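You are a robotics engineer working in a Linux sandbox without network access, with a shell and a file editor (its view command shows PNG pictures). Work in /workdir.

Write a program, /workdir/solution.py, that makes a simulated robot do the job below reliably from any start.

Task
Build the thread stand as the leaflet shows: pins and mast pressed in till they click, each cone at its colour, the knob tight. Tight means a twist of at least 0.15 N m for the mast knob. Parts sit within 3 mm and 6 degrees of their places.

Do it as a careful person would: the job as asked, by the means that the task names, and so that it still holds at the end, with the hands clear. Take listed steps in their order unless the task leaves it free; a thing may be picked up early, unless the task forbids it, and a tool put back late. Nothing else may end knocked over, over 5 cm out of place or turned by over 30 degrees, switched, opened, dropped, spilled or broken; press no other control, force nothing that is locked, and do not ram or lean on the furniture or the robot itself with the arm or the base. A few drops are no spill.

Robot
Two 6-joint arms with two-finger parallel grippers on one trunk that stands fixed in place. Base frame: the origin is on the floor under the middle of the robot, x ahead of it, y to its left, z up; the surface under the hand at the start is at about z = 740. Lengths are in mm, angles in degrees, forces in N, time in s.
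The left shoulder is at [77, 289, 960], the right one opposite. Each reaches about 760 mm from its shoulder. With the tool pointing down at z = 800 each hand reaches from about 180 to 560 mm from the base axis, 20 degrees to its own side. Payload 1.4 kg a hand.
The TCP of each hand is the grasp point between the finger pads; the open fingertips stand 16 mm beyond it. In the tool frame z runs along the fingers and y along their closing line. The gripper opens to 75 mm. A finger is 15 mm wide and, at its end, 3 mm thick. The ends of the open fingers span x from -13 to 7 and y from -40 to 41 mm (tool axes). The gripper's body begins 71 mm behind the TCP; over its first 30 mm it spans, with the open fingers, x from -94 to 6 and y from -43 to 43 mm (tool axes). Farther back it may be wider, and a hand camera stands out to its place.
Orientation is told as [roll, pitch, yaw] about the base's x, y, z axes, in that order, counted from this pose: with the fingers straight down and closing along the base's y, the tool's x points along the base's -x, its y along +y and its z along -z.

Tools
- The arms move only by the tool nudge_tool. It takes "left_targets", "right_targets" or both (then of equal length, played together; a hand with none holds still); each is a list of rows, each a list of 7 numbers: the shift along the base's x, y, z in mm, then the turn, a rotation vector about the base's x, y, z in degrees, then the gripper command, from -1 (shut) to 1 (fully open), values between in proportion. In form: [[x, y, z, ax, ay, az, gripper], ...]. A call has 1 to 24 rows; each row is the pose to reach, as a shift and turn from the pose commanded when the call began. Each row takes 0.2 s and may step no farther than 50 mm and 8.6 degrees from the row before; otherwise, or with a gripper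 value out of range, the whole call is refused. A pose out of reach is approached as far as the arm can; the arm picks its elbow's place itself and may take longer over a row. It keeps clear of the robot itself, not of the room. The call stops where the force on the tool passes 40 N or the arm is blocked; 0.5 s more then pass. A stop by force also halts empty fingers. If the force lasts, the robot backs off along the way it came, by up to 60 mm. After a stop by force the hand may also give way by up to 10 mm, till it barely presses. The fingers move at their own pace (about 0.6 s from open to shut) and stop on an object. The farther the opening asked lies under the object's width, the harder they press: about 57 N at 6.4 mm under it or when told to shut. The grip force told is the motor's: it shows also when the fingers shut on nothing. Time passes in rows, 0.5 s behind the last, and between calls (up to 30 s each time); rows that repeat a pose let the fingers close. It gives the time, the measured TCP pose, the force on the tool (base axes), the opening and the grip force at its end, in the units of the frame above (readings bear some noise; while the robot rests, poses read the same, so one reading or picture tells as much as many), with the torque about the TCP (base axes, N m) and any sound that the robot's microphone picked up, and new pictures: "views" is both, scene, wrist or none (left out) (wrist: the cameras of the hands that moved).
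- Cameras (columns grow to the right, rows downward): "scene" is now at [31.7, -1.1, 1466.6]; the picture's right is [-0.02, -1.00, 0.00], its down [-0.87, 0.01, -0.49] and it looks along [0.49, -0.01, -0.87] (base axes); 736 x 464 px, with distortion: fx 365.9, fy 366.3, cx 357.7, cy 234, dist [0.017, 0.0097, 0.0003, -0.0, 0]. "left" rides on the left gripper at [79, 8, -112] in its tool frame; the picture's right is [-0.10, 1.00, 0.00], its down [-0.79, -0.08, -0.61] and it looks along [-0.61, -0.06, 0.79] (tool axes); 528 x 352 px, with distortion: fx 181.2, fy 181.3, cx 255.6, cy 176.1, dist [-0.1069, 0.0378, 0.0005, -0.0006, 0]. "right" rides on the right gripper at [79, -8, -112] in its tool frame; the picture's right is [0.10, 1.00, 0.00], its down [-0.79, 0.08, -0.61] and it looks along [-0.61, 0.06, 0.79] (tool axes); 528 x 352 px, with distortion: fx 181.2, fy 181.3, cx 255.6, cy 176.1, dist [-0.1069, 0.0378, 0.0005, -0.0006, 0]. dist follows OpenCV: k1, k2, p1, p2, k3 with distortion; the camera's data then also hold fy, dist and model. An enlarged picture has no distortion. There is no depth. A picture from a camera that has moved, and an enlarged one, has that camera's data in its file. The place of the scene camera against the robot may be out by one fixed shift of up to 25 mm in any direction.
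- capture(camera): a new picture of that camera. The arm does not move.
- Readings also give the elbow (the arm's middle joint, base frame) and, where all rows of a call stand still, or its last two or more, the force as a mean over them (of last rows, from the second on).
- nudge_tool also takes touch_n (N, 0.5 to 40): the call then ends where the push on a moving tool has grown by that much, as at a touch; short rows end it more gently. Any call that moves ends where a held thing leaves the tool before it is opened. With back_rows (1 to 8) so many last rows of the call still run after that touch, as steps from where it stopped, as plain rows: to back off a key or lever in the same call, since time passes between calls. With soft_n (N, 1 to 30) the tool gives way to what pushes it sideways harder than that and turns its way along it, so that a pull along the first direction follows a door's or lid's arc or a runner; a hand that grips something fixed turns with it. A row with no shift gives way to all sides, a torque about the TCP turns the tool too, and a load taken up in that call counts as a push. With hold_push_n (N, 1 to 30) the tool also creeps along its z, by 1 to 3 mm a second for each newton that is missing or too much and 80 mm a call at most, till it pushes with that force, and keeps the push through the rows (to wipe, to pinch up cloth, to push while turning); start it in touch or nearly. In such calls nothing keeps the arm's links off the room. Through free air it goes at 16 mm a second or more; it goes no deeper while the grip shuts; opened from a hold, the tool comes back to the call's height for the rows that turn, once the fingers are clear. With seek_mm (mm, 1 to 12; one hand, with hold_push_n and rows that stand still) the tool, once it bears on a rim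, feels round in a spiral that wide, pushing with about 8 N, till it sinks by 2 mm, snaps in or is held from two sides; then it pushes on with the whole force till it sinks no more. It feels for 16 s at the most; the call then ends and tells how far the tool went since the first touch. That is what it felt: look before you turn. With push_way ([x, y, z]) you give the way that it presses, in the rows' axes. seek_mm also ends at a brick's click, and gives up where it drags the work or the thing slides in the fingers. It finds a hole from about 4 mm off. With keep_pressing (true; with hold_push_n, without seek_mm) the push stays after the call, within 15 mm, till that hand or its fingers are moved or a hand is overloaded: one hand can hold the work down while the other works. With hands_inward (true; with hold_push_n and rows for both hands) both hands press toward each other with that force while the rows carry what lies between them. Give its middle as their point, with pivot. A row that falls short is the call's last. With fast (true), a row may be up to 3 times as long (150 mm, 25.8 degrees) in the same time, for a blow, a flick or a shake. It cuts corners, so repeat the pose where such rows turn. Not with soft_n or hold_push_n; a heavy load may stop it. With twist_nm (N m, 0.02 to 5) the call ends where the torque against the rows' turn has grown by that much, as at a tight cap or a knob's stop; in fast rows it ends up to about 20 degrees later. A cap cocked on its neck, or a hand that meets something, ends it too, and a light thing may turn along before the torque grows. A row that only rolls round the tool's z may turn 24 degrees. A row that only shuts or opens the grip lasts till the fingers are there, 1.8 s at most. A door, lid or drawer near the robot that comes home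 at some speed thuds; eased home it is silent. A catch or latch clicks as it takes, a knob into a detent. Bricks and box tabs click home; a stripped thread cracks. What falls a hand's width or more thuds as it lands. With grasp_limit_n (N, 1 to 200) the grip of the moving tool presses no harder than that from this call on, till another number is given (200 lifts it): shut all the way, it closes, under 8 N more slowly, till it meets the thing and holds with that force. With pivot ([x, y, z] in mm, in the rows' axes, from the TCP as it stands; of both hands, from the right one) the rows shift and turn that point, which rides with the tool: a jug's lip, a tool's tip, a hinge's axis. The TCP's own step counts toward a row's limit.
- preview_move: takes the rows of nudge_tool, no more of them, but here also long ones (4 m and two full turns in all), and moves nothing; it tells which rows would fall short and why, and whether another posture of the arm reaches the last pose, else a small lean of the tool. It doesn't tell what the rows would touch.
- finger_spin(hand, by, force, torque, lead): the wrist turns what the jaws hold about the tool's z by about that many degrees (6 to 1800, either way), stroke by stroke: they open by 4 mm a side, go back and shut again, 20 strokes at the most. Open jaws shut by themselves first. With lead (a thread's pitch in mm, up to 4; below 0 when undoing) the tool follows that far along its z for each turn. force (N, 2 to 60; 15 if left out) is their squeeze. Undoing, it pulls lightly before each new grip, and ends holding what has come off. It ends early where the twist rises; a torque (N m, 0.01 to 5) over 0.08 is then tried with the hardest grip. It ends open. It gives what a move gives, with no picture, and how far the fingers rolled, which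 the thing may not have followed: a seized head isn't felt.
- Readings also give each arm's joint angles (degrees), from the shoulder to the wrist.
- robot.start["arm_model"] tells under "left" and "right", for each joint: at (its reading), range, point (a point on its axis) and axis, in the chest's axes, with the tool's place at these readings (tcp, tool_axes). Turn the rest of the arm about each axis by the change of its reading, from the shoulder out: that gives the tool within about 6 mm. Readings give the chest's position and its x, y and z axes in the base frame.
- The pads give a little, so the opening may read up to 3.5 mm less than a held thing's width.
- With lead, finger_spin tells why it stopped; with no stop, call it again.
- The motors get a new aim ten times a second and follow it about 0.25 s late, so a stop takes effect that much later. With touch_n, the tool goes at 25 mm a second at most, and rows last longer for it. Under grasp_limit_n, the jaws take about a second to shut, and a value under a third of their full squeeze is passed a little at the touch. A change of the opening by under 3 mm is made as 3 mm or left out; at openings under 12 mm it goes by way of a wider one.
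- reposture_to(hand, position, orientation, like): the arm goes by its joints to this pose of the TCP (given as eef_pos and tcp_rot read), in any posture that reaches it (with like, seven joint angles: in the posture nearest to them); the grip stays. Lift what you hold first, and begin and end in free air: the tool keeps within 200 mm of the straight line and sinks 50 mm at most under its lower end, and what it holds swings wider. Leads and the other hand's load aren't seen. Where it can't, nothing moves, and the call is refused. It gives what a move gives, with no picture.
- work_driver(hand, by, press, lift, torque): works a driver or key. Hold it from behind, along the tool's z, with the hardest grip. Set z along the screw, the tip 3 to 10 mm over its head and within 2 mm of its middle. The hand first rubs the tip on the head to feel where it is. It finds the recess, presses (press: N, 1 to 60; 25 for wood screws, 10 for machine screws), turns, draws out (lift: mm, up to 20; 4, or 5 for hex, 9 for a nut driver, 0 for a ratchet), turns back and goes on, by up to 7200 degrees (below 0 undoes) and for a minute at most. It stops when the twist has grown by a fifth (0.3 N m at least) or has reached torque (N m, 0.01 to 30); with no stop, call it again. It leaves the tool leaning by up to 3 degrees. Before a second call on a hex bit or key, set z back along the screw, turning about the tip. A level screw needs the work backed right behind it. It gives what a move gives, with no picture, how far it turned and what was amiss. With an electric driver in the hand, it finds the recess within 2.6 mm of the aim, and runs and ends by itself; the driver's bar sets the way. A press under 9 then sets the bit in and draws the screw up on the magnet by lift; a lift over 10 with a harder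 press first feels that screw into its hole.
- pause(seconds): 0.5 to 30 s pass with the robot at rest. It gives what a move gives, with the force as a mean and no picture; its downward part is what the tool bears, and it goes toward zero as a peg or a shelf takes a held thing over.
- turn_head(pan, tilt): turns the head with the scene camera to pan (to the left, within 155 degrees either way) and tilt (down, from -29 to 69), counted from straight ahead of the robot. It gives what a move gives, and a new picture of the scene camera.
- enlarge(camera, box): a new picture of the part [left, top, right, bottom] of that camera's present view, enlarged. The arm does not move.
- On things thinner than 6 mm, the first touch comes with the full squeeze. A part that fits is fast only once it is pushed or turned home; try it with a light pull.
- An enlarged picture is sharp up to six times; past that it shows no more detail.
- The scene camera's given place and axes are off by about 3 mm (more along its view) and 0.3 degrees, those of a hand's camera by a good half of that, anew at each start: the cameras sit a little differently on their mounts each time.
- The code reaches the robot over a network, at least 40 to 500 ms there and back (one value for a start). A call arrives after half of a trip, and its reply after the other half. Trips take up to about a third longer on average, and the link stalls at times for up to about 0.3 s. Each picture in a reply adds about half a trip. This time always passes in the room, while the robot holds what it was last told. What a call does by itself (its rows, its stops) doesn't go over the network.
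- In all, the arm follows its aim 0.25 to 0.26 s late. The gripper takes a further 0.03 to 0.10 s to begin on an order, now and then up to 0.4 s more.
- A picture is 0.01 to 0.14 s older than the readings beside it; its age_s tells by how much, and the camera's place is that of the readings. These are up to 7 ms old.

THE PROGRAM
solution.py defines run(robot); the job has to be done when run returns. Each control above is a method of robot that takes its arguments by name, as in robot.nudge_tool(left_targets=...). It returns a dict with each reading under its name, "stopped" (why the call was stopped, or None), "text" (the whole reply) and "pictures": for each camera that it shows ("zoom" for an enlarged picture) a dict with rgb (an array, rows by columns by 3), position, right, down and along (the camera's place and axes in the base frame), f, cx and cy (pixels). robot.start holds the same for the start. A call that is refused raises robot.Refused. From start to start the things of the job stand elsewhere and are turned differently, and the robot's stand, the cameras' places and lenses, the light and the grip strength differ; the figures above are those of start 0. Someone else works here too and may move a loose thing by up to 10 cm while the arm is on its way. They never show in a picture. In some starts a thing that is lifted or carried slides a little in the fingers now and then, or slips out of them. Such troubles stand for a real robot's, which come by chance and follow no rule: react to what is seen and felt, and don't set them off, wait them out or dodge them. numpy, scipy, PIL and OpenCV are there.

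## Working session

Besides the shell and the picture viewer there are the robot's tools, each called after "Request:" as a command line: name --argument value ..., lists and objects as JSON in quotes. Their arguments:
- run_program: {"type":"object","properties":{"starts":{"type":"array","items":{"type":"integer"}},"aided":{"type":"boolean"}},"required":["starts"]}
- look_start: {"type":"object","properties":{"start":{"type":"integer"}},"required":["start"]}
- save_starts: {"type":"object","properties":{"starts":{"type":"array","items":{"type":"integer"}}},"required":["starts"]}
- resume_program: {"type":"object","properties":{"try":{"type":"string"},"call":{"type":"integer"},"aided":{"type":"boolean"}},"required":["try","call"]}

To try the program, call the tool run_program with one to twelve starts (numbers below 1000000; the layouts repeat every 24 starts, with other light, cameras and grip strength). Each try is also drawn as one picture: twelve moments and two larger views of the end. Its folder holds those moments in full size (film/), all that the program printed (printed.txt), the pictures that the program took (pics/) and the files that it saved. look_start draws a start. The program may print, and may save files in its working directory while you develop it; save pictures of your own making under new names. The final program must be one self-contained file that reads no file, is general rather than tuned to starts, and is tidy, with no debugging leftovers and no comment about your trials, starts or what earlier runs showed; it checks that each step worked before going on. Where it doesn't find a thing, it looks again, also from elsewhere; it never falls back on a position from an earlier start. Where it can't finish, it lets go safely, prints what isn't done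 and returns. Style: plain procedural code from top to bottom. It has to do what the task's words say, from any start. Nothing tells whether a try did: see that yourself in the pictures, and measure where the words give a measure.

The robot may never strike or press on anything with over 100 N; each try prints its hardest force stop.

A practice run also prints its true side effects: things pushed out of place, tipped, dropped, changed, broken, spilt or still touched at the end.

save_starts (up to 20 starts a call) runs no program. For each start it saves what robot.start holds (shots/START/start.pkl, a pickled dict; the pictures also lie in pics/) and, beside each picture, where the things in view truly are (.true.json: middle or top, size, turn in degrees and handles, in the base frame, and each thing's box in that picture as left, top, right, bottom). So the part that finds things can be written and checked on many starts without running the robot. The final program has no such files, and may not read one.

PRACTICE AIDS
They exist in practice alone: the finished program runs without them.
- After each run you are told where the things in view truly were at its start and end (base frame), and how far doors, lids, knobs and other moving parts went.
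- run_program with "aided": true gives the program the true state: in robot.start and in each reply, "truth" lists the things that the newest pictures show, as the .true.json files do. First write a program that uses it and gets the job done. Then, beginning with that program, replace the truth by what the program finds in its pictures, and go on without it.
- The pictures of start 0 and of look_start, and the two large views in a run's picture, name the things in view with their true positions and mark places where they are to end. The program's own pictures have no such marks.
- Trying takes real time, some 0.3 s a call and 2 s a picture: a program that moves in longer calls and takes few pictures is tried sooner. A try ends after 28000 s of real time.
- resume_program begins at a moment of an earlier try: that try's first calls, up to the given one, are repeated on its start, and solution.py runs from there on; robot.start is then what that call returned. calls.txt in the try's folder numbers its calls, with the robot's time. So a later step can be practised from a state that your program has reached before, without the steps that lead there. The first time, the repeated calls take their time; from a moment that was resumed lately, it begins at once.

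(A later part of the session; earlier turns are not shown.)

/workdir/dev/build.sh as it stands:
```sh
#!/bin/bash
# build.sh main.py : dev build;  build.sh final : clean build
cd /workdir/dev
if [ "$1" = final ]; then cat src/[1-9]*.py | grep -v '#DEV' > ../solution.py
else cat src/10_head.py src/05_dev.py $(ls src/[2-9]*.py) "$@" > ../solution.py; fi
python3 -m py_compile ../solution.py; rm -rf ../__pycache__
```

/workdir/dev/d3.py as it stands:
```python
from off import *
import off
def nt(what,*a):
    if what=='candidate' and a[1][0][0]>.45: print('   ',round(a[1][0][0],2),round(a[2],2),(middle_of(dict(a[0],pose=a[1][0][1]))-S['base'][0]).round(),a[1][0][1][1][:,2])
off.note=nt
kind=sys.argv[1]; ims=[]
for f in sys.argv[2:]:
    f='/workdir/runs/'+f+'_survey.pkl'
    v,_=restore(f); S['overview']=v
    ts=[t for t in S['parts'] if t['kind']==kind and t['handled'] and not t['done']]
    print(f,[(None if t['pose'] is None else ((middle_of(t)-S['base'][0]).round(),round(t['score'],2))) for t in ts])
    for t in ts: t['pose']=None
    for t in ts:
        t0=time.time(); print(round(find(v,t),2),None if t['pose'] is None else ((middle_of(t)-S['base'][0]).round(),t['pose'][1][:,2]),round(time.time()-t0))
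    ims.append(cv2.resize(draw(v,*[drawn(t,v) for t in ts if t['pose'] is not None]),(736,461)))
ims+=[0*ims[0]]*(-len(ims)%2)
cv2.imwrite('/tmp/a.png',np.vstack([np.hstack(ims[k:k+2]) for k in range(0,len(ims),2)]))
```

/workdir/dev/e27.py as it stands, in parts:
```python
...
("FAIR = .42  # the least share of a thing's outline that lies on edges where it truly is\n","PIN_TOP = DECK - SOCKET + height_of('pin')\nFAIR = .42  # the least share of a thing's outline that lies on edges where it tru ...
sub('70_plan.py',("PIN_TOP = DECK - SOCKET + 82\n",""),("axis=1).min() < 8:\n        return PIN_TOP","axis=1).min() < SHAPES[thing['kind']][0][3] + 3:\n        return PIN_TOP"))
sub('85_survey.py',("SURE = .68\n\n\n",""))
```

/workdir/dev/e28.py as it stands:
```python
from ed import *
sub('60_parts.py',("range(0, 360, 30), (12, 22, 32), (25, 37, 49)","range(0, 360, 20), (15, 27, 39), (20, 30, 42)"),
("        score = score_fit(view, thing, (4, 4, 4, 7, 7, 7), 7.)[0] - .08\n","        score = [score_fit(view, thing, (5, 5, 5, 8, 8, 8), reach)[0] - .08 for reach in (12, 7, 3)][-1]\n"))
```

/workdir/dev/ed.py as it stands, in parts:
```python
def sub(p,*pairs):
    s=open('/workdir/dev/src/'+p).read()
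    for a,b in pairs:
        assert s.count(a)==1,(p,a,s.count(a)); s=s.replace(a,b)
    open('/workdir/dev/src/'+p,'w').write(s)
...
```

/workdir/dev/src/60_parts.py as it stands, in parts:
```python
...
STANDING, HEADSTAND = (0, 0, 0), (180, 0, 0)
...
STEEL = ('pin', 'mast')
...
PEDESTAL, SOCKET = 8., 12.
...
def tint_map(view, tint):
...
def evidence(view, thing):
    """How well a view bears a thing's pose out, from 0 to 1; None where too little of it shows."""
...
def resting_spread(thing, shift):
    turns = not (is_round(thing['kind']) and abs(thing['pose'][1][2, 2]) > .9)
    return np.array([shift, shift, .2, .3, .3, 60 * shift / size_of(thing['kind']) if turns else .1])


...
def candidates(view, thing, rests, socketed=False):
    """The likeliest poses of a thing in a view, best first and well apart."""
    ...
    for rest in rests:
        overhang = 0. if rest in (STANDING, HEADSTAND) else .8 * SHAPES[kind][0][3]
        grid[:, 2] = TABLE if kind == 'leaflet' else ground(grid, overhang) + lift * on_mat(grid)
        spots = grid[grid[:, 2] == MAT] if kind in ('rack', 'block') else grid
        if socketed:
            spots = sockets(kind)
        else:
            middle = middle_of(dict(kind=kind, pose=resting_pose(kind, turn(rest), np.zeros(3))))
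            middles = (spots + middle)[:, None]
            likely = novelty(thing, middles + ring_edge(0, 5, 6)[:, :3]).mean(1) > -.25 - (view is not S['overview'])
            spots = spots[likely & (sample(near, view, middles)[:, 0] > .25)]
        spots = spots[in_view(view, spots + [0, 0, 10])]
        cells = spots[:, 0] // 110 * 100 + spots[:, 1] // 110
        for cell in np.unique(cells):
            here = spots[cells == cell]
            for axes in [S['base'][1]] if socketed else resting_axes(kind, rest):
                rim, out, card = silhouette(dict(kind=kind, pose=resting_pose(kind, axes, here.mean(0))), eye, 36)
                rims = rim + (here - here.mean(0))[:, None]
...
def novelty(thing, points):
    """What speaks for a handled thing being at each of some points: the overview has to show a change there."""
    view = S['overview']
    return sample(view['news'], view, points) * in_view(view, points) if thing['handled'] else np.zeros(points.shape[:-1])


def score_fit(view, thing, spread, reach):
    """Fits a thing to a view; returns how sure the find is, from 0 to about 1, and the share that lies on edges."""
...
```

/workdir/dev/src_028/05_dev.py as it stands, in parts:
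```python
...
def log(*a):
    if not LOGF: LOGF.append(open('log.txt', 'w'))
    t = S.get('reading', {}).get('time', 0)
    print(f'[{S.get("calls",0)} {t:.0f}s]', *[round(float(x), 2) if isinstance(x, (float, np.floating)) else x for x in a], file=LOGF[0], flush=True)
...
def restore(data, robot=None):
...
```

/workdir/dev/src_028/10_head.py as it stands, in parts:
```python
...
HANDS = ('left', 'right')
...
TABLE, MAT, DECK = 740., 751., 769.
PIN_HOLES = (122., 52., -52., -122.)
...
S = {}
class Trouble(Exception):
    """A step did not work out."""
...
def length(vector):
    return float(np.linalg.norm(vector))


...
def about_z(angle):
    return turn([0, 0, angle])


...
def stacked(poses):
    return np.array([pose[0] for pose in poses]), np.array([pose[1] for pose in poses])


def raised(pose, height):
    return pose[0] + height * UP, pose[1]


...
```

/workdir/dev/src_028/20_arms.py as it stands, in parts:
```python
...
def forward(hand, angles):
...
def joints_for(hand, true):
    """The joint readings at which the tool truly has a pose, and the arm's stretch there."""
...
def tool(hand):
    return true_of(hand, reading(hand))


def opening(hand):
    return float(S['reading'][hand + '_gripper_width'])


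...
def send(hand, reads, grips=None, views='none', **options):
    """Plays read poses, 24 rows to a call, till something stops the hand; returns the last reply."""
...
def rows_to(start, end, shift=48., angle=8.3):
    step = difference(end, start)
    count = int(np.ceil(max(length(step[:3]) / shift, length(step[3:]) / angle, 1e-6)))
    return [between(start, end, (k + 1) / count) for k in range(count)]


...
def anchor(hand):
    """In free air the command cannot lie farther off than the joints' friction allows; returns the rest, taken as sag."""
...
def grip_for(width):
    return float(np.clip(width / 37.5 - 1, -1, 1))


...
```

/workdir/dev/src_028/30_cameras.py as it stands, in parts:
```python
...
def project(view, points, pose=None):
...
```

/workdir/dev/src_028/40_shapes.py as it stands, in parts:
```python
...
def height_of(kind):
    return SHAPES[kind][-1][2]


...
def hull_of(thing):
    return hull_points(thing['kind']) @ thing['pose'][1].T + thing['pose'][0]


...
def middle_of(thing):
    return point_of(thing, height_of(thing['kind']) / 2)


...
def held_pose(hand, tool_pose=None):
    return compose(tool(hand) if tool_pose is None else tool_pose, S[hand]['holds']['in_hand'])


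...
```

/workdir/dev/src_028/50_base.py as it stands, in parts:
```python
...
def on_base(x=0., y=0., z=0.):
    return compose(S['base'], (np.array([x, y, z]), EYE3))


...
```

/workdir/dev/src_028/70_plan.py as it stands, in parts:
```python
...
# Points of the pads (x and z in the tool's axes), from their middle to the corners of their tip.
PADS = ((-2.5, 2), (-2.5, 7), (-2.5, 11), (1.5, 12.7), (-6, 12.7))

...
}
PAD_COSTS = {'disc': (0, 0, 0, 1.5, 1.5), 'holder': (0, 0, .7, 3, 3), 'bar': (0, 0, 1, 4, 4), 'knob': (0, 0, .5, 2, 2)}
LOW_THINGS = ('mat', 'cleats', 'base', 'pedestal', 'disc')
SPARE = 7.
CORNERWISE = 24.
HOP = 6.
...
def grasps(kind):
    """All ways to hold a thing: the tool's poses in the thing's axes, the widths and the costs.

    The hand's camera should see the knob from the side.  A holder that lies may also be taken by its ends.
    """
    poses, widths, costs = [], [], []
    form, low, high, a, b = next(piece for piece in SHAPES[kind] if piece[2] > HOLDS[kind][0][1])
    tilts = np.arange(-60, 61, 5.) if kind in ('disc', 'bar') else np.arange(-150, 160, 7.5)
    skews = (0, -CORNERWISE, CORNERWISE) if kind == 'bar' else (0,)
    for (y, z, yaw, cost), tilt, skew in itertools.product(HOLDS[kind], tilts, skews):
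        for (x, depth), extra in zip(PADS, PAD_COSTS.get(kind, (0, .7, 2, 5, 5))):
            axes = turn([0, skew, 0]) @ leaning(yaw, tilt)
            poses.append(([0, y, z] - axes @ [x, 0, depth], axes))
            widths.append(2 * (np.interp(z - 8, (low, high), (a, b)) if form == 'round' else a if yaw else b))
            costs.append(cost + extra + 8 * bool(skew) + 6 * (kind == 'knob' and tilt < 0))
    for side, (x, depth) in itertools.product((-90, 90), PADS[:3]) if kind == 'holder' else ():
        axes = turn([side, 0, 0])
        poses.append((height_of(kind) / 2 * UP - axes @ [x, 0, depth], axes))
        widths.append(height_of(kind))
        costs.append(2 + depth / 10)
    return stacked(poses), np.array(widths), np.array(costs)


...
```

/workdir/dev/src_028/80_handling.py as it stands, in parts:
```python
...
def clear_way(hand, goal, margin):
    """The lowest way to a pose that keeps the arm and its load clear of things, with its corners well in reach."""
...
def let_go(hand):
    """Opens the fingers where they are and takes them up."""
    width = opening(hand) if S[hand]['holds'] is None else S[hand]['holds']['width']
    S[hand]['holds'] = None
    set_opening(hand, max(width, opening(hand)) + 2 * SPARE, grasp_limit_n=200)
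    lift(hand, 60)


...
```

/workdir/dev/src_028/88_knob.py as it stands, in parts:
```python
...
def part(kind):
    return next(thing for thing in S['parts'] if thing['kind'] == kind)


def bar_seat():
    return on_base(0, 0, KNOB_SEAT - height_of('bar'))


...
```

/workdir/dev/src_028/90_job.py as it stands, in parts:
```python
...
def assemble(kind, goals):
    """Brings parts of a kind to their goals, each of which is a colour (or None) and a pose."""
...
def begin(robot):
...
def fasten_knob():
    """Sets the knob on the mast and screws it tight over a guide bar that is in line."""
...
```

View /tmp/a.png

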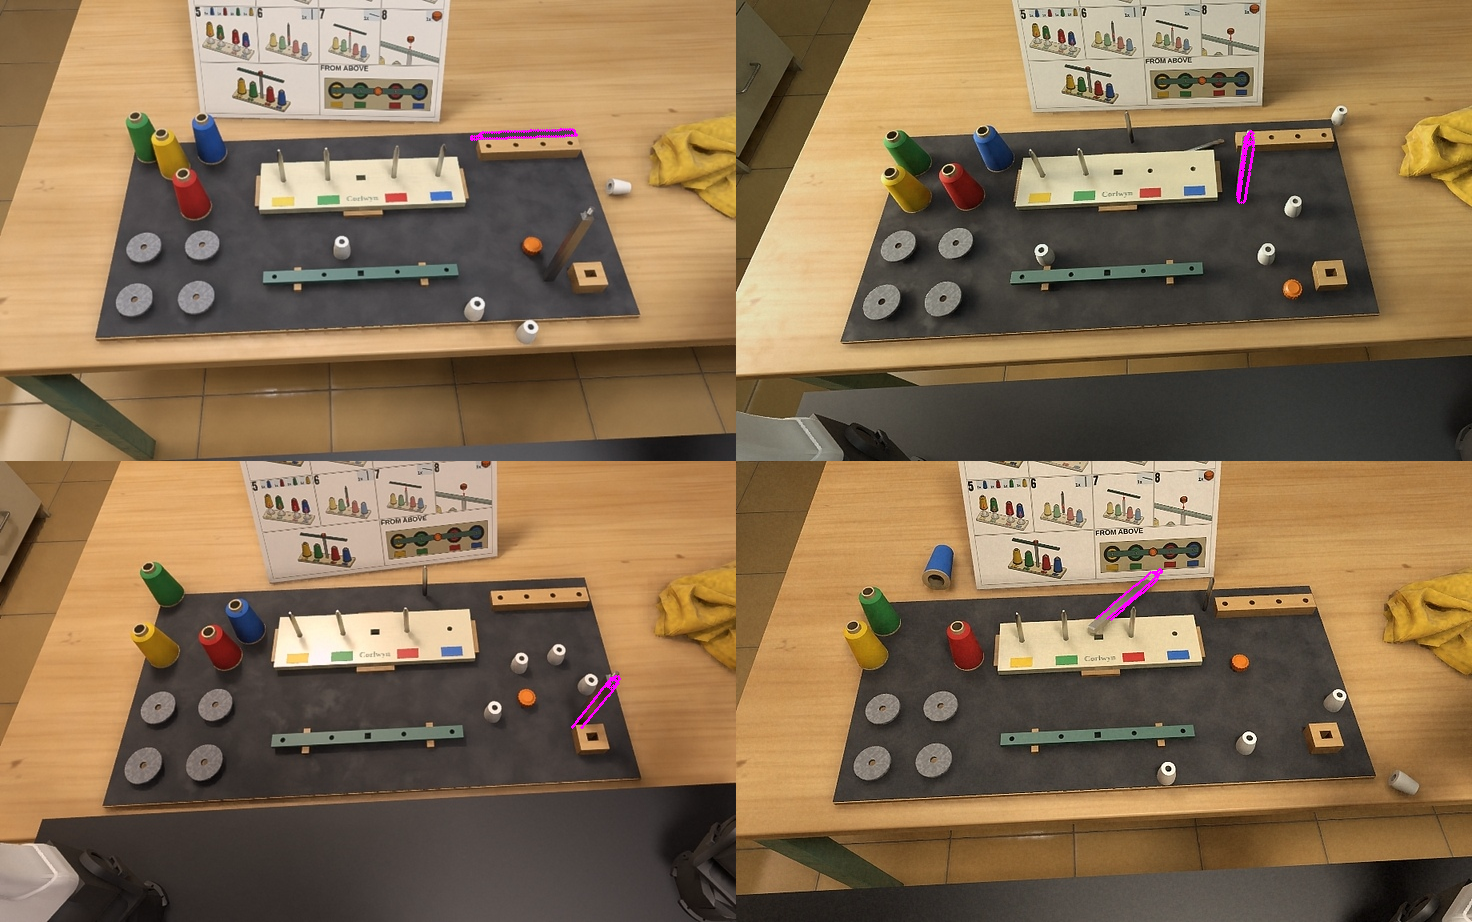

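```bash
cd /workdir/dev; cat > d4.py <<'EOF'
from off import *
import off
v,_=restore('/workdir/runs/028_start7/0584_survey.pkl'); S['overview']=v; t=part('mast')
for yaw in range(0,180,30):
    t['pose']=(on_base(-184,-256.7,MAT-DECK)[0],S['base'][1]@about_z(yaw))
    s=score_fit(v,t,resting_spread(t,3.),5.); print(yaw,np.round(s,2),evidence(v,t),(t['pose'][0]-S['base'][0]).round(), round(float(novelty(t,np.array([[middle_of(t)]]))[0,0]),2))
print([ (p[0]-S['base'][0]).round() for p in candidates(v,t,(STANDING,))])
px=project(v,hull_of(t)); a=(px.min(0)-30).astype(int); b=(px.max(0)+30).astype(int)
ims=[v['rgb'][a[1]:b[1],a[0]:b[0],::-1], np.dstack([tint_map(v,'mast')[a[1]:b[1],a[0]:b[0]]*255]*3), np.dstack([(v['news'][a[1]:b[1],a[0]:b[0]]+.35)*500]*3)]
cv2.imwrite('/tmp/a.png',cv2.resize(np.hstack(ims).astype(np.uint8),None,fx=3,fy=3))
EOF
python3 d4.py
```

```text
0 [0.8 0.8] 0.7382615804672241 [-186. -257.  -18.] 0.15
30 [0.4 0.3] 0.5236345529556274 [-186. -256.  -18.] 0.15
60 [0.4 0.4] 0.440957635641098 [-185. -254.  -18.] 0.15
90 [0.8 0.6] 0.719245970249176 [-188. -255.  -18.] 0.15
120 [0.8 0.6] 0.7278748750686646 [-188. -255.  -18.] 0.15
150 [0.5 0.4] 0.5847174525260925 [-187. -255.  -18.] 0.15
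[array([-147., -294.,  -18.]), array([-160., -279.,  -18.]), array([-207., -293.,  -18.]), array([-170., -266.,  -18.]), array([-322.,  440.,  -29.]), array([-33., 288., -18.])]
```

View /tmp/a.png

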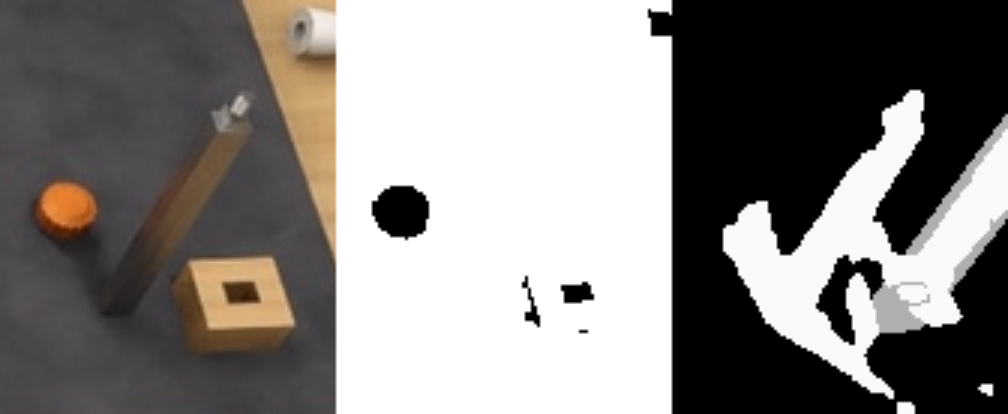

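```bash
cd /workdir/dev; cat > e1.py <<'EOF'
from ed import *
sub('60_parts.py',
("""            middles = (spots + middle)[:, None]
""","""            middles = (spots + middle * (1.6 if kind in STEEL else 1))[:, None]  # Steel mirrors the mat lower down.
"""))
EOF
python3 e1.py; python3 d3.py mast 028_start7/0584 028_start10/0283 028_start13/0334 2>&1 | cut -c1-200;  python3 d3.py pin 028_start4/0316 028_start10/0245 028_start13/0228 028_start14/0236 028_start15/0278 028_start8/0211 2>&1 | grep -v '^   ' | cut -c1-200; cat g1.py; cat drop1.py
```

```text
/workdir/runs/028_start7/0584_survey.pkl [(array([155., -60., -24.]), 1.0)]
    0.63 0.74 [  85. -281.  -13.] [ 0.  1. -0.]
    0.63 0.75 [  84. -282.  -13.] [ 0.  1. -0.]
    0.63 0.73 [  85. -282.  -13.] [ 0.  1. -0.]
    0.63 0.76 [  84. -282.  -13.] [0. 1. 0.]
    0.78 0.62 [-187. -256.   70.] [-0. -0.  1.]
    0.55 0.61 [-165. -279.   70.] [0. 0. 1.]
0.98 (array([-187., -256.,   70.]), array([-0., -0.,  1.])) 15
/workdir/runs/028_start10/0283_survey.pkl [(array([159., -79., -24.]), 1.0)]
    0.83 0.64 [ -50. -197.   70.] [ 0. -0.  1.]
    0.66 0.57 [ -34. -200.   70.] [ 0. -0.  1.]
1.03 (array([ -50., -197.,   70.]), array([ 0., -0.,  1.])) 12
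/workdir/runs/028_start13/0334_survey.pkl [None]
    0.66 0.77 [163. -91. -22.] [-1.   0.1  0. ]
    0.72 0.6 [-162. -302.   70.] [-0.  0.  1.]
0.92 (array([-162., -302.,   70.]), array([-0.,  0.,  1.])) 15
/workdir/runs/028_start4/0316_survey.pkl [(array([  41., -240.,  -14.]), 1.0)]
1.07 (array([  58., -182.,   23.]), array([-0., -0.,  1.])) 3
/workdir/runs/028_start10/0245_survey.pkl [(array([ 56., 372., -14.]), 1.0), (array([  50., -139.,  -14.]), 1.0)]
1.18 (array([ 72., -19.,  23.]), array([-0.,  0.,  1.])) 3
1.0 (array([  51., -139.,  -14.]), array([ 0.4, -0.9, -0. ])) 3
/workdir/runs/028_start13/0228_survey.pkl [(array([  43., -300.,  -14.]), 1.0)]
1.32 (array([ 80., -86.,  23.]), array([-0., -0.,  1.])) 3
/workdir/runs/028_start14/0236_survey.pkl [(array([  77., -164.,  -14.]), 1.0), (array([  79., -163.,  -14.]), 1.0)]
1.33 (array([34., 72., 41.]), array([-0.,  0.,  1.])) 3
1.12 (array([  78., -177.,  -14.]), array([0., 1., 0.])) 3
/workdir/runs/028_start15/0278_survey.pkl [(array([ 80., -19., -14.]), 1.0)]
1.14 (array([ 56., -28.,  23.]), array([0., 0., 1.])) 3
/workdir/runs/028_start8/0211_survey.pkl [(array([ 127., -104.,  -25.]), 1.0), (array([ 85.,  39., -14.]), 1.0)]
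1.15 (array([ 89.,  40., -14.]), array([ 1., -0.,  0.])) 4
0.95 (array([ 126., -111.,  -25.]), array([-0.1,  1. , -0. ])) 4
from off import *
import off
off.note=lambda *a:None
for s in (1,5,8,10,14):
    run=f'/workdir/runs/028_start{s}/'; n=int([l for l in open(run+'log.txt') if 'STOPPED' in l][0][1:].split()[0])
    f=[x for x in sorted(glob.glob(run+'*_survey.pkl')) if int(os.path.basename(x)[:4])<=n][-1]; restore(f)
    for t in S['parts']:
        if t['kind']=='pin' and not t['done'] and t['pose'] is not None:
            print(s,'base',S['base'][0][:2],'mid',(middle_of(t)-S['base'][0]).round(),t['pose'][1][:,2],'leaflet',(fixture('leaflet')['pose'][0]-S['base'][0]).round())
            allf=S['fixed'][:]
            for spare in (7,4,2.5):
                off.SPARE=spare; o=[]
                for drop in (None,'leaflet','cleats','base','mat','rack'):
                    S['fixed']=[x for x in allf if x['kind']!=drop]
                    o.append(f"{drop}:"+'/'.join('%.0f'%(grasp_costs(h,t,t['pose'])[0]+grasps('pin')[2]).min() for h in HANDS))
                S['fixed']=allf
                print('   spare',spare,*o)
from p1 import *
rng=np.random.default_rng(int(sys.argv[1])); N=int(sys.argv[2])
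ORDER=(('pin',-12,PIN_HOLES),('disc',0,PIN_HOLES[::-1]),('holder',4.8,PIN_HOLES),('cone',4.8,PIN_HOLES[::-1]),('mast',-12,(0,)),('bar',148.3,(0,)),('knob',162,(0,)))
for kind in sys.argv[3:]:
  bad=0; t0=time.time(); cs=[]
  for it in range(N):
    n=int(rng.integers(24)); world(n)
    for k,z,ys in ORDER:
        ps=[p for p in S['parts'] if p['kind']==k]
        if k=='cone': ps.sort(key=lambda p:ys.index(PIN_HOLES[S['labels'].index(p['colour'])]))
        m=len(ps) if k!=kind else int(rng.integers(len(ps)))
        for p,y in list(zip(ps,ys))[:m]: p.update(pose=on_base(0,y,z),done=True)
        if k==kind: thing,goal=ps[m],on_base(0,ys[m],z); break
    while 1:
        rest=RESTS[kind][int(rng.integers(kind in STEEL or kind=='cone',len(RESTS[kind])))]
        spot=on_base(rng.uniform(-250,120),rng.uniform(-400,400))[0] if rng.random()<.5 else goal[0]+np.r_[rng.normal(0,70,2),0]
        if spot[0]<225: continue
        yaw=rng.uniform(0,360); spot[2]=ground(spot); pose=resting_pose(kind,about_z(yaw)@turn(rest),spot)
        h=hull_of(dict(thing,pose=pose))
        if gaps(h[None],np.zeros(len(h)),standing_things([thing]))[0]>-.3: break
    thing['pose']=pose; o=[]
    for _ in range(4):
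        m=plan(thing,goal)
        if not m: o.append('FAIL'); break
        o.append(desc(m)); thing['pose']=m['place']
        if len(o)==1: cs.append(m['cost'])
        if m['last']: break
    if not m or not m['last'] or cs[-1]>45:
        bad+=not m; print(' ',kind,'lay',n,'base',S['base'][0][:2],'rel',(spot-S['base'][0]).round(),'rest',rest,'yaw %.0f'%yaw,'gap %.0f'%gaps(h[None],np.zeros(len(h)),[t for t in standing_things([thing]) if t['kind']!='mat' and not (spot[2]==DECK and t['kind'] in('base','cleats'))])[0],*o,flush=True)
  print(kind,'failed',bad,'of',N,'median cost %.0f'%np.median(cs),'%.0fs'%(time.time()-t0),flush=True)
```

```bash
cd /workdir/dev; cat > e1.py <<'EOF'
from ed import *
sub('70_plan.py',
("(1.5, 12.7), (-6, 12.7))","(1.5, 12.7), (-6, 12.7), (2.6, 13.6))"),
("""PAD_COSTS = {'disc': (0, 0, 0, 1.5, 1.5), 'holder': (0, 0, .7, 3, 3), 'bar': (0, 0, 1, 4, 4), 'knob': (0, 0, .5, 2, 2)}""",
"""PAD_COSTS = {
    'pin': (0, .7, 2, 5, 5, 7), 'disc': (0, 0, 0, 1.5, 1.5), 'holder': (0, 0, .7, 3, 3), 'cone': (0, .7, 2, 5, 5),
    'mast': (0, .7, 2, 5, 5, 7), 'bar': (0, 0, 1, 4, 4), 'knob': (0, 0, .5, 2, 2),
}"""),
("PAD_COSTS.get(kind, (0, .7, 2, 5, 5))","PAD_COSTS[kind]"))
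EOF
python3 e1.py; python3 g1.py | cut -c1-170; timeout 500 python3 drop1.py 5 14 pin mast | cut -c1-200
```

```text
1 base [477.5 -85.1] mid [136. -34. -25.] [-0.1  1.   0. ] leaflet [149. -74. -28.]
   spare 7 None:inf/inf leaflet:inf/inf cleats:inf/inf base:inf/inf mat:inf/inf rack:inf/inf
   spare 4 None:inf/inf leaflet:inf/inf cleats:inf/inf base:inf/inf mat:inf/inf rack:inf/inf
   spare 2.5 None:inf/inf leaflet:inf/inf cleats:inf/inf base:inf/inf mat:inf/inf rack:inf/inf
5 base [544.4   2.1] mid [26. 30.  4.] [-1.  0. -0.] leaflet [158. -38. -28.]
   spare 7 None:22/inf leaflet:22/inf cleats:22/inf base:12/12 mat:22/inf rack:22/inf
   spare 4 None:20/inf leaflet:20/inf cleats:20/inf base:9/9 mat:20/inf rack:20/inf
   spare 2.5 None:20/inf leaflet:20/inf cleats:20/inf base:8/7 mat:20/inf rack:20/inf
8 base [540.2 -81.8] mid [ 127. -104.  -25.] [-0.1  1.   0. ] leaflet [137. -41. -28.]
   spare 7 None:inf/inf leaflet:inf/inf cleats:inf/inf base:inf/inf mat:inf/inf rack:inf/inf
   spare 4 None:inf/inf leaflet:inf/inf cleats:inf/inf base:inf/inf mat:inf/inf rack:inf/inf
   spare 2.5 None:inf/inf leaflet:inf/inf cleats:inf/inf base:inf/inf mat:inf/inf rack:inf/inf
8 base [540.2 -81.8] mid [ 85.  39. -14.] [-1. -0. -0.] leaflet [137. -41. -28.]
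   spare 7 None:inf/12 leaflet:inf/12 cleats:inf/12 base:inf/12 mat:7/3 rack:inf/12
   spare 4 None:inf/12 leaflet:inf/12 cleats:inf/12 base:inf/12 mat:5/3 rack:inf/12
   spare 2.5 None:inf/12 leaflet:inf/12 cleats:inf/12 base:inf/12 mat:5/3 rack:inf/12
10 base [481.  104.4] mid [ 56. 372. -14.] [-1. -0.  0.] leaflet [154. -44. -28.]
   spare 7 None:inf/inf leaflet:inf/inf cleats:inf/inf base:inf/inf mat:inf/inf rack:inf/inf
   spare 4 None:19/inf leaflet:19/inf cleats:19/inf base:19/inf mat:18/inf rack:19/inf
   spare 2.5 None:17/inf leaflet:17/inf cleats:17/inf base:17/inf mat:16/inf rack:17/inf
10 base [481.  104.4] mid [  50. -139.  -14.] [ 0.4 -0.9  0. ] leaflet [154. -44. -28.]
   spare 7 None:inf/inf leaflet:inf/inf cleats:inf/inf base:inf/inf mat:inf/inf rack:inf/inf
   spare 4 None:inf/inf leaflet:inf/inf cleats:inf/inf base:inf/inf mat:inf/inf rack:inf/inf
   spare 2.5 None:inf/inf leaflet:inf/inf cleats:inf/inf base:inf/inf mat:inf/inf rack:inf/inf
14 base [493.   98.4] mid [  77. -164.  -14.] [-0.1  1.   0. ] leaflet [175. -33. -28.]
   spare 7 None:14/18 leaflet:14/18 cleats:14/18 base:14/18 mat:7/7 rack:14/18
   spare 4 None:17/21 leaflet:17/21 cleats:17/21 base:17/21 mat:9/9 rack:17/21
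   spare 2.5 None:19/23 leaflet:19/23 cleats:19/23 base:19/23 mat:11/11 rack:19/23
14 base [493.   98.4] mid [  79. -163.  -14.] [ 0.2 -1.   0. ] leaflet [175. -33. -28.]
   spare 7 None:17/inf leaflet:17/inf cleats:17/inf base:17/inf mat:9/8 rack:17/inf
   spare 4 None:20/inf leaflet:20/inf cleats:20/inf base:20/inf mat:12/11 rack:20/inf
   spare 2.5 None:23/inf leaflet:23/inf cleats:23/inf base:23/inf mat:14/14 rack:23/inf
  pin lay 16 base [540. -90.] rel [-17. -93.   0.] rest (0, 90, 0) yaw 19 gap 25 R47(t38m162>t38m26 LAY) R26(t15m97>t75m100 via) R7(t23m86>t23m87)
  pin lay 6 base [ 490. -140.] rel [-233. -361.  -18.] rest (0, 90, 0) yaw 360 gap 27 R47(t45m8>t45m13 LAY) R20(t38m51>t52m40)
  pin lay 19 base [540. -90.] rel [101. 162. -18.] rest (0, 90, 0) yaw 267 gap 34 FAIL
  pin lay 4 base [540. -40.] rel [  6. 108.   0.] rest (0, 90, 0) yaw 136 gap 1 L48(t30m89>t30m58 LAY) R20(t38m118>t52m58)
pin failed 1 of 14 median cost 21 46s
  mast lay 8 base [540. -90.] rel [ 72.   4. -18.] rest (69.28, 69.28, 69.28) yaw 261 gap 11 FAIL
  mast lay 7 base [590. -40.] rel [-37. -65.   0.] rest (0, 90, 0) yaw 90 gap 6 FAIL
  mast lay 21 base [540. -90.] rel [194. -13. -29.] rest (69.28, 69.28, 69.28) yaw 296 gap 2 FAIL
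mast failed 3 of 14 median cost 19 12s
```

```bash
cd /workdir/dev; cat > xd.py <<'EOF'

DROPS = dict(disc=.25, holder=.25, cone=.6, bar=.6, knob=1.)
RNG = []
_travel = travel
def travel(hand, goal):
    t = S[hand]['holds']
    if t is not None and length(goal[0] - tool(hand)[0]) > 60 and t.get('rolls', 0) < 1 + (t['kind'] == 'knob'):
        t['rolls'] = t.get('rolls', 0) + 1
        if RNG[0].random() < DROPS.get(t['kind'], 0):
            anchor(hand); path = clear_way(hand, goal, 10); k = int(len(path) * RNG[0].uniform(0, .9))
            reads = [S[hand]['command']]; grips = []
            for i, angles in enumerate(joints_for(hand, stacked(path[:k + 3]))[0]):
                rows = rows_to(reads[-1], forward(hand, angles)); reads += rows; grips += [-1. if i < k else grip_for(opening(hand) + 9)] * len(rows)
            send(hand, reads[1:] + reads[-1:], grips + [grip_for(opening(hand) + 9)])
            log('TROUBLE TEST DROP', t['kind'], held_pose(hand)[0] - S['base'][0]); S[hand]['lost'] = True
            raise Trouble('test drop')
    _travel(hand, goal)
def run(robot):
    RNG.append(np.random.default_rng(int(abs(robot.start['right_eef_pos'][0] * 100))))
    begin(robot)
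    holes = [on_base(0, y) for y in PIN_HOLES]
    felts = [raised(hole, height_of('disc')) for hole in holes]
    cones = list(zip(S['labels'], felts))[::-1]
    bad = []
    for kind, goals in (('pin', [(None, raised(hole, -SOCKET)) for hole in holes]), ('disc', [(None, hole) for hole in holes[::-1]]),
                        ('holder', [(None, felt) for felt in felts]), ('cone', cones), ('mast', [(None, on_base(0, 0, -SOCKET))]), ('bar', [(None, bar_seat())]), ('knob', None)):
        try:
            if kind in ('mast', 'bar') and 'cone' not in bad: assemble('cone', cones)
            if kind == 'knob' and 'bar' in bad: break
            fasten_knob() if kind == 'knob' else assemble(kind, goals)
        except Trouble as e:
            log('STOPPED', e); print(kind, e); bad.append(kind)
            for h in HANDS:
                if S[h]['holds'] is not None: let_go(h)
    print('failed:', bad)
EOF
./build.sh xd.py; timeout 560 python3 mock.py 3 2>&1 | tail -5 | cut -c1-200
```

```text
== 3
   pin R7(t30m120>t30m94)   pin R7(t30m114>t30m127)   pin R7(t30m103>t30m163)   pin R7(t30m89>t30m168)   disc R8(t20m60>t20m131)   disc R9(t15m89>t15m105)   disc R9(t30m39>t30m139)   disc L8(t25m37>t2
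  rows 4176 calls 552 cpu 31
```

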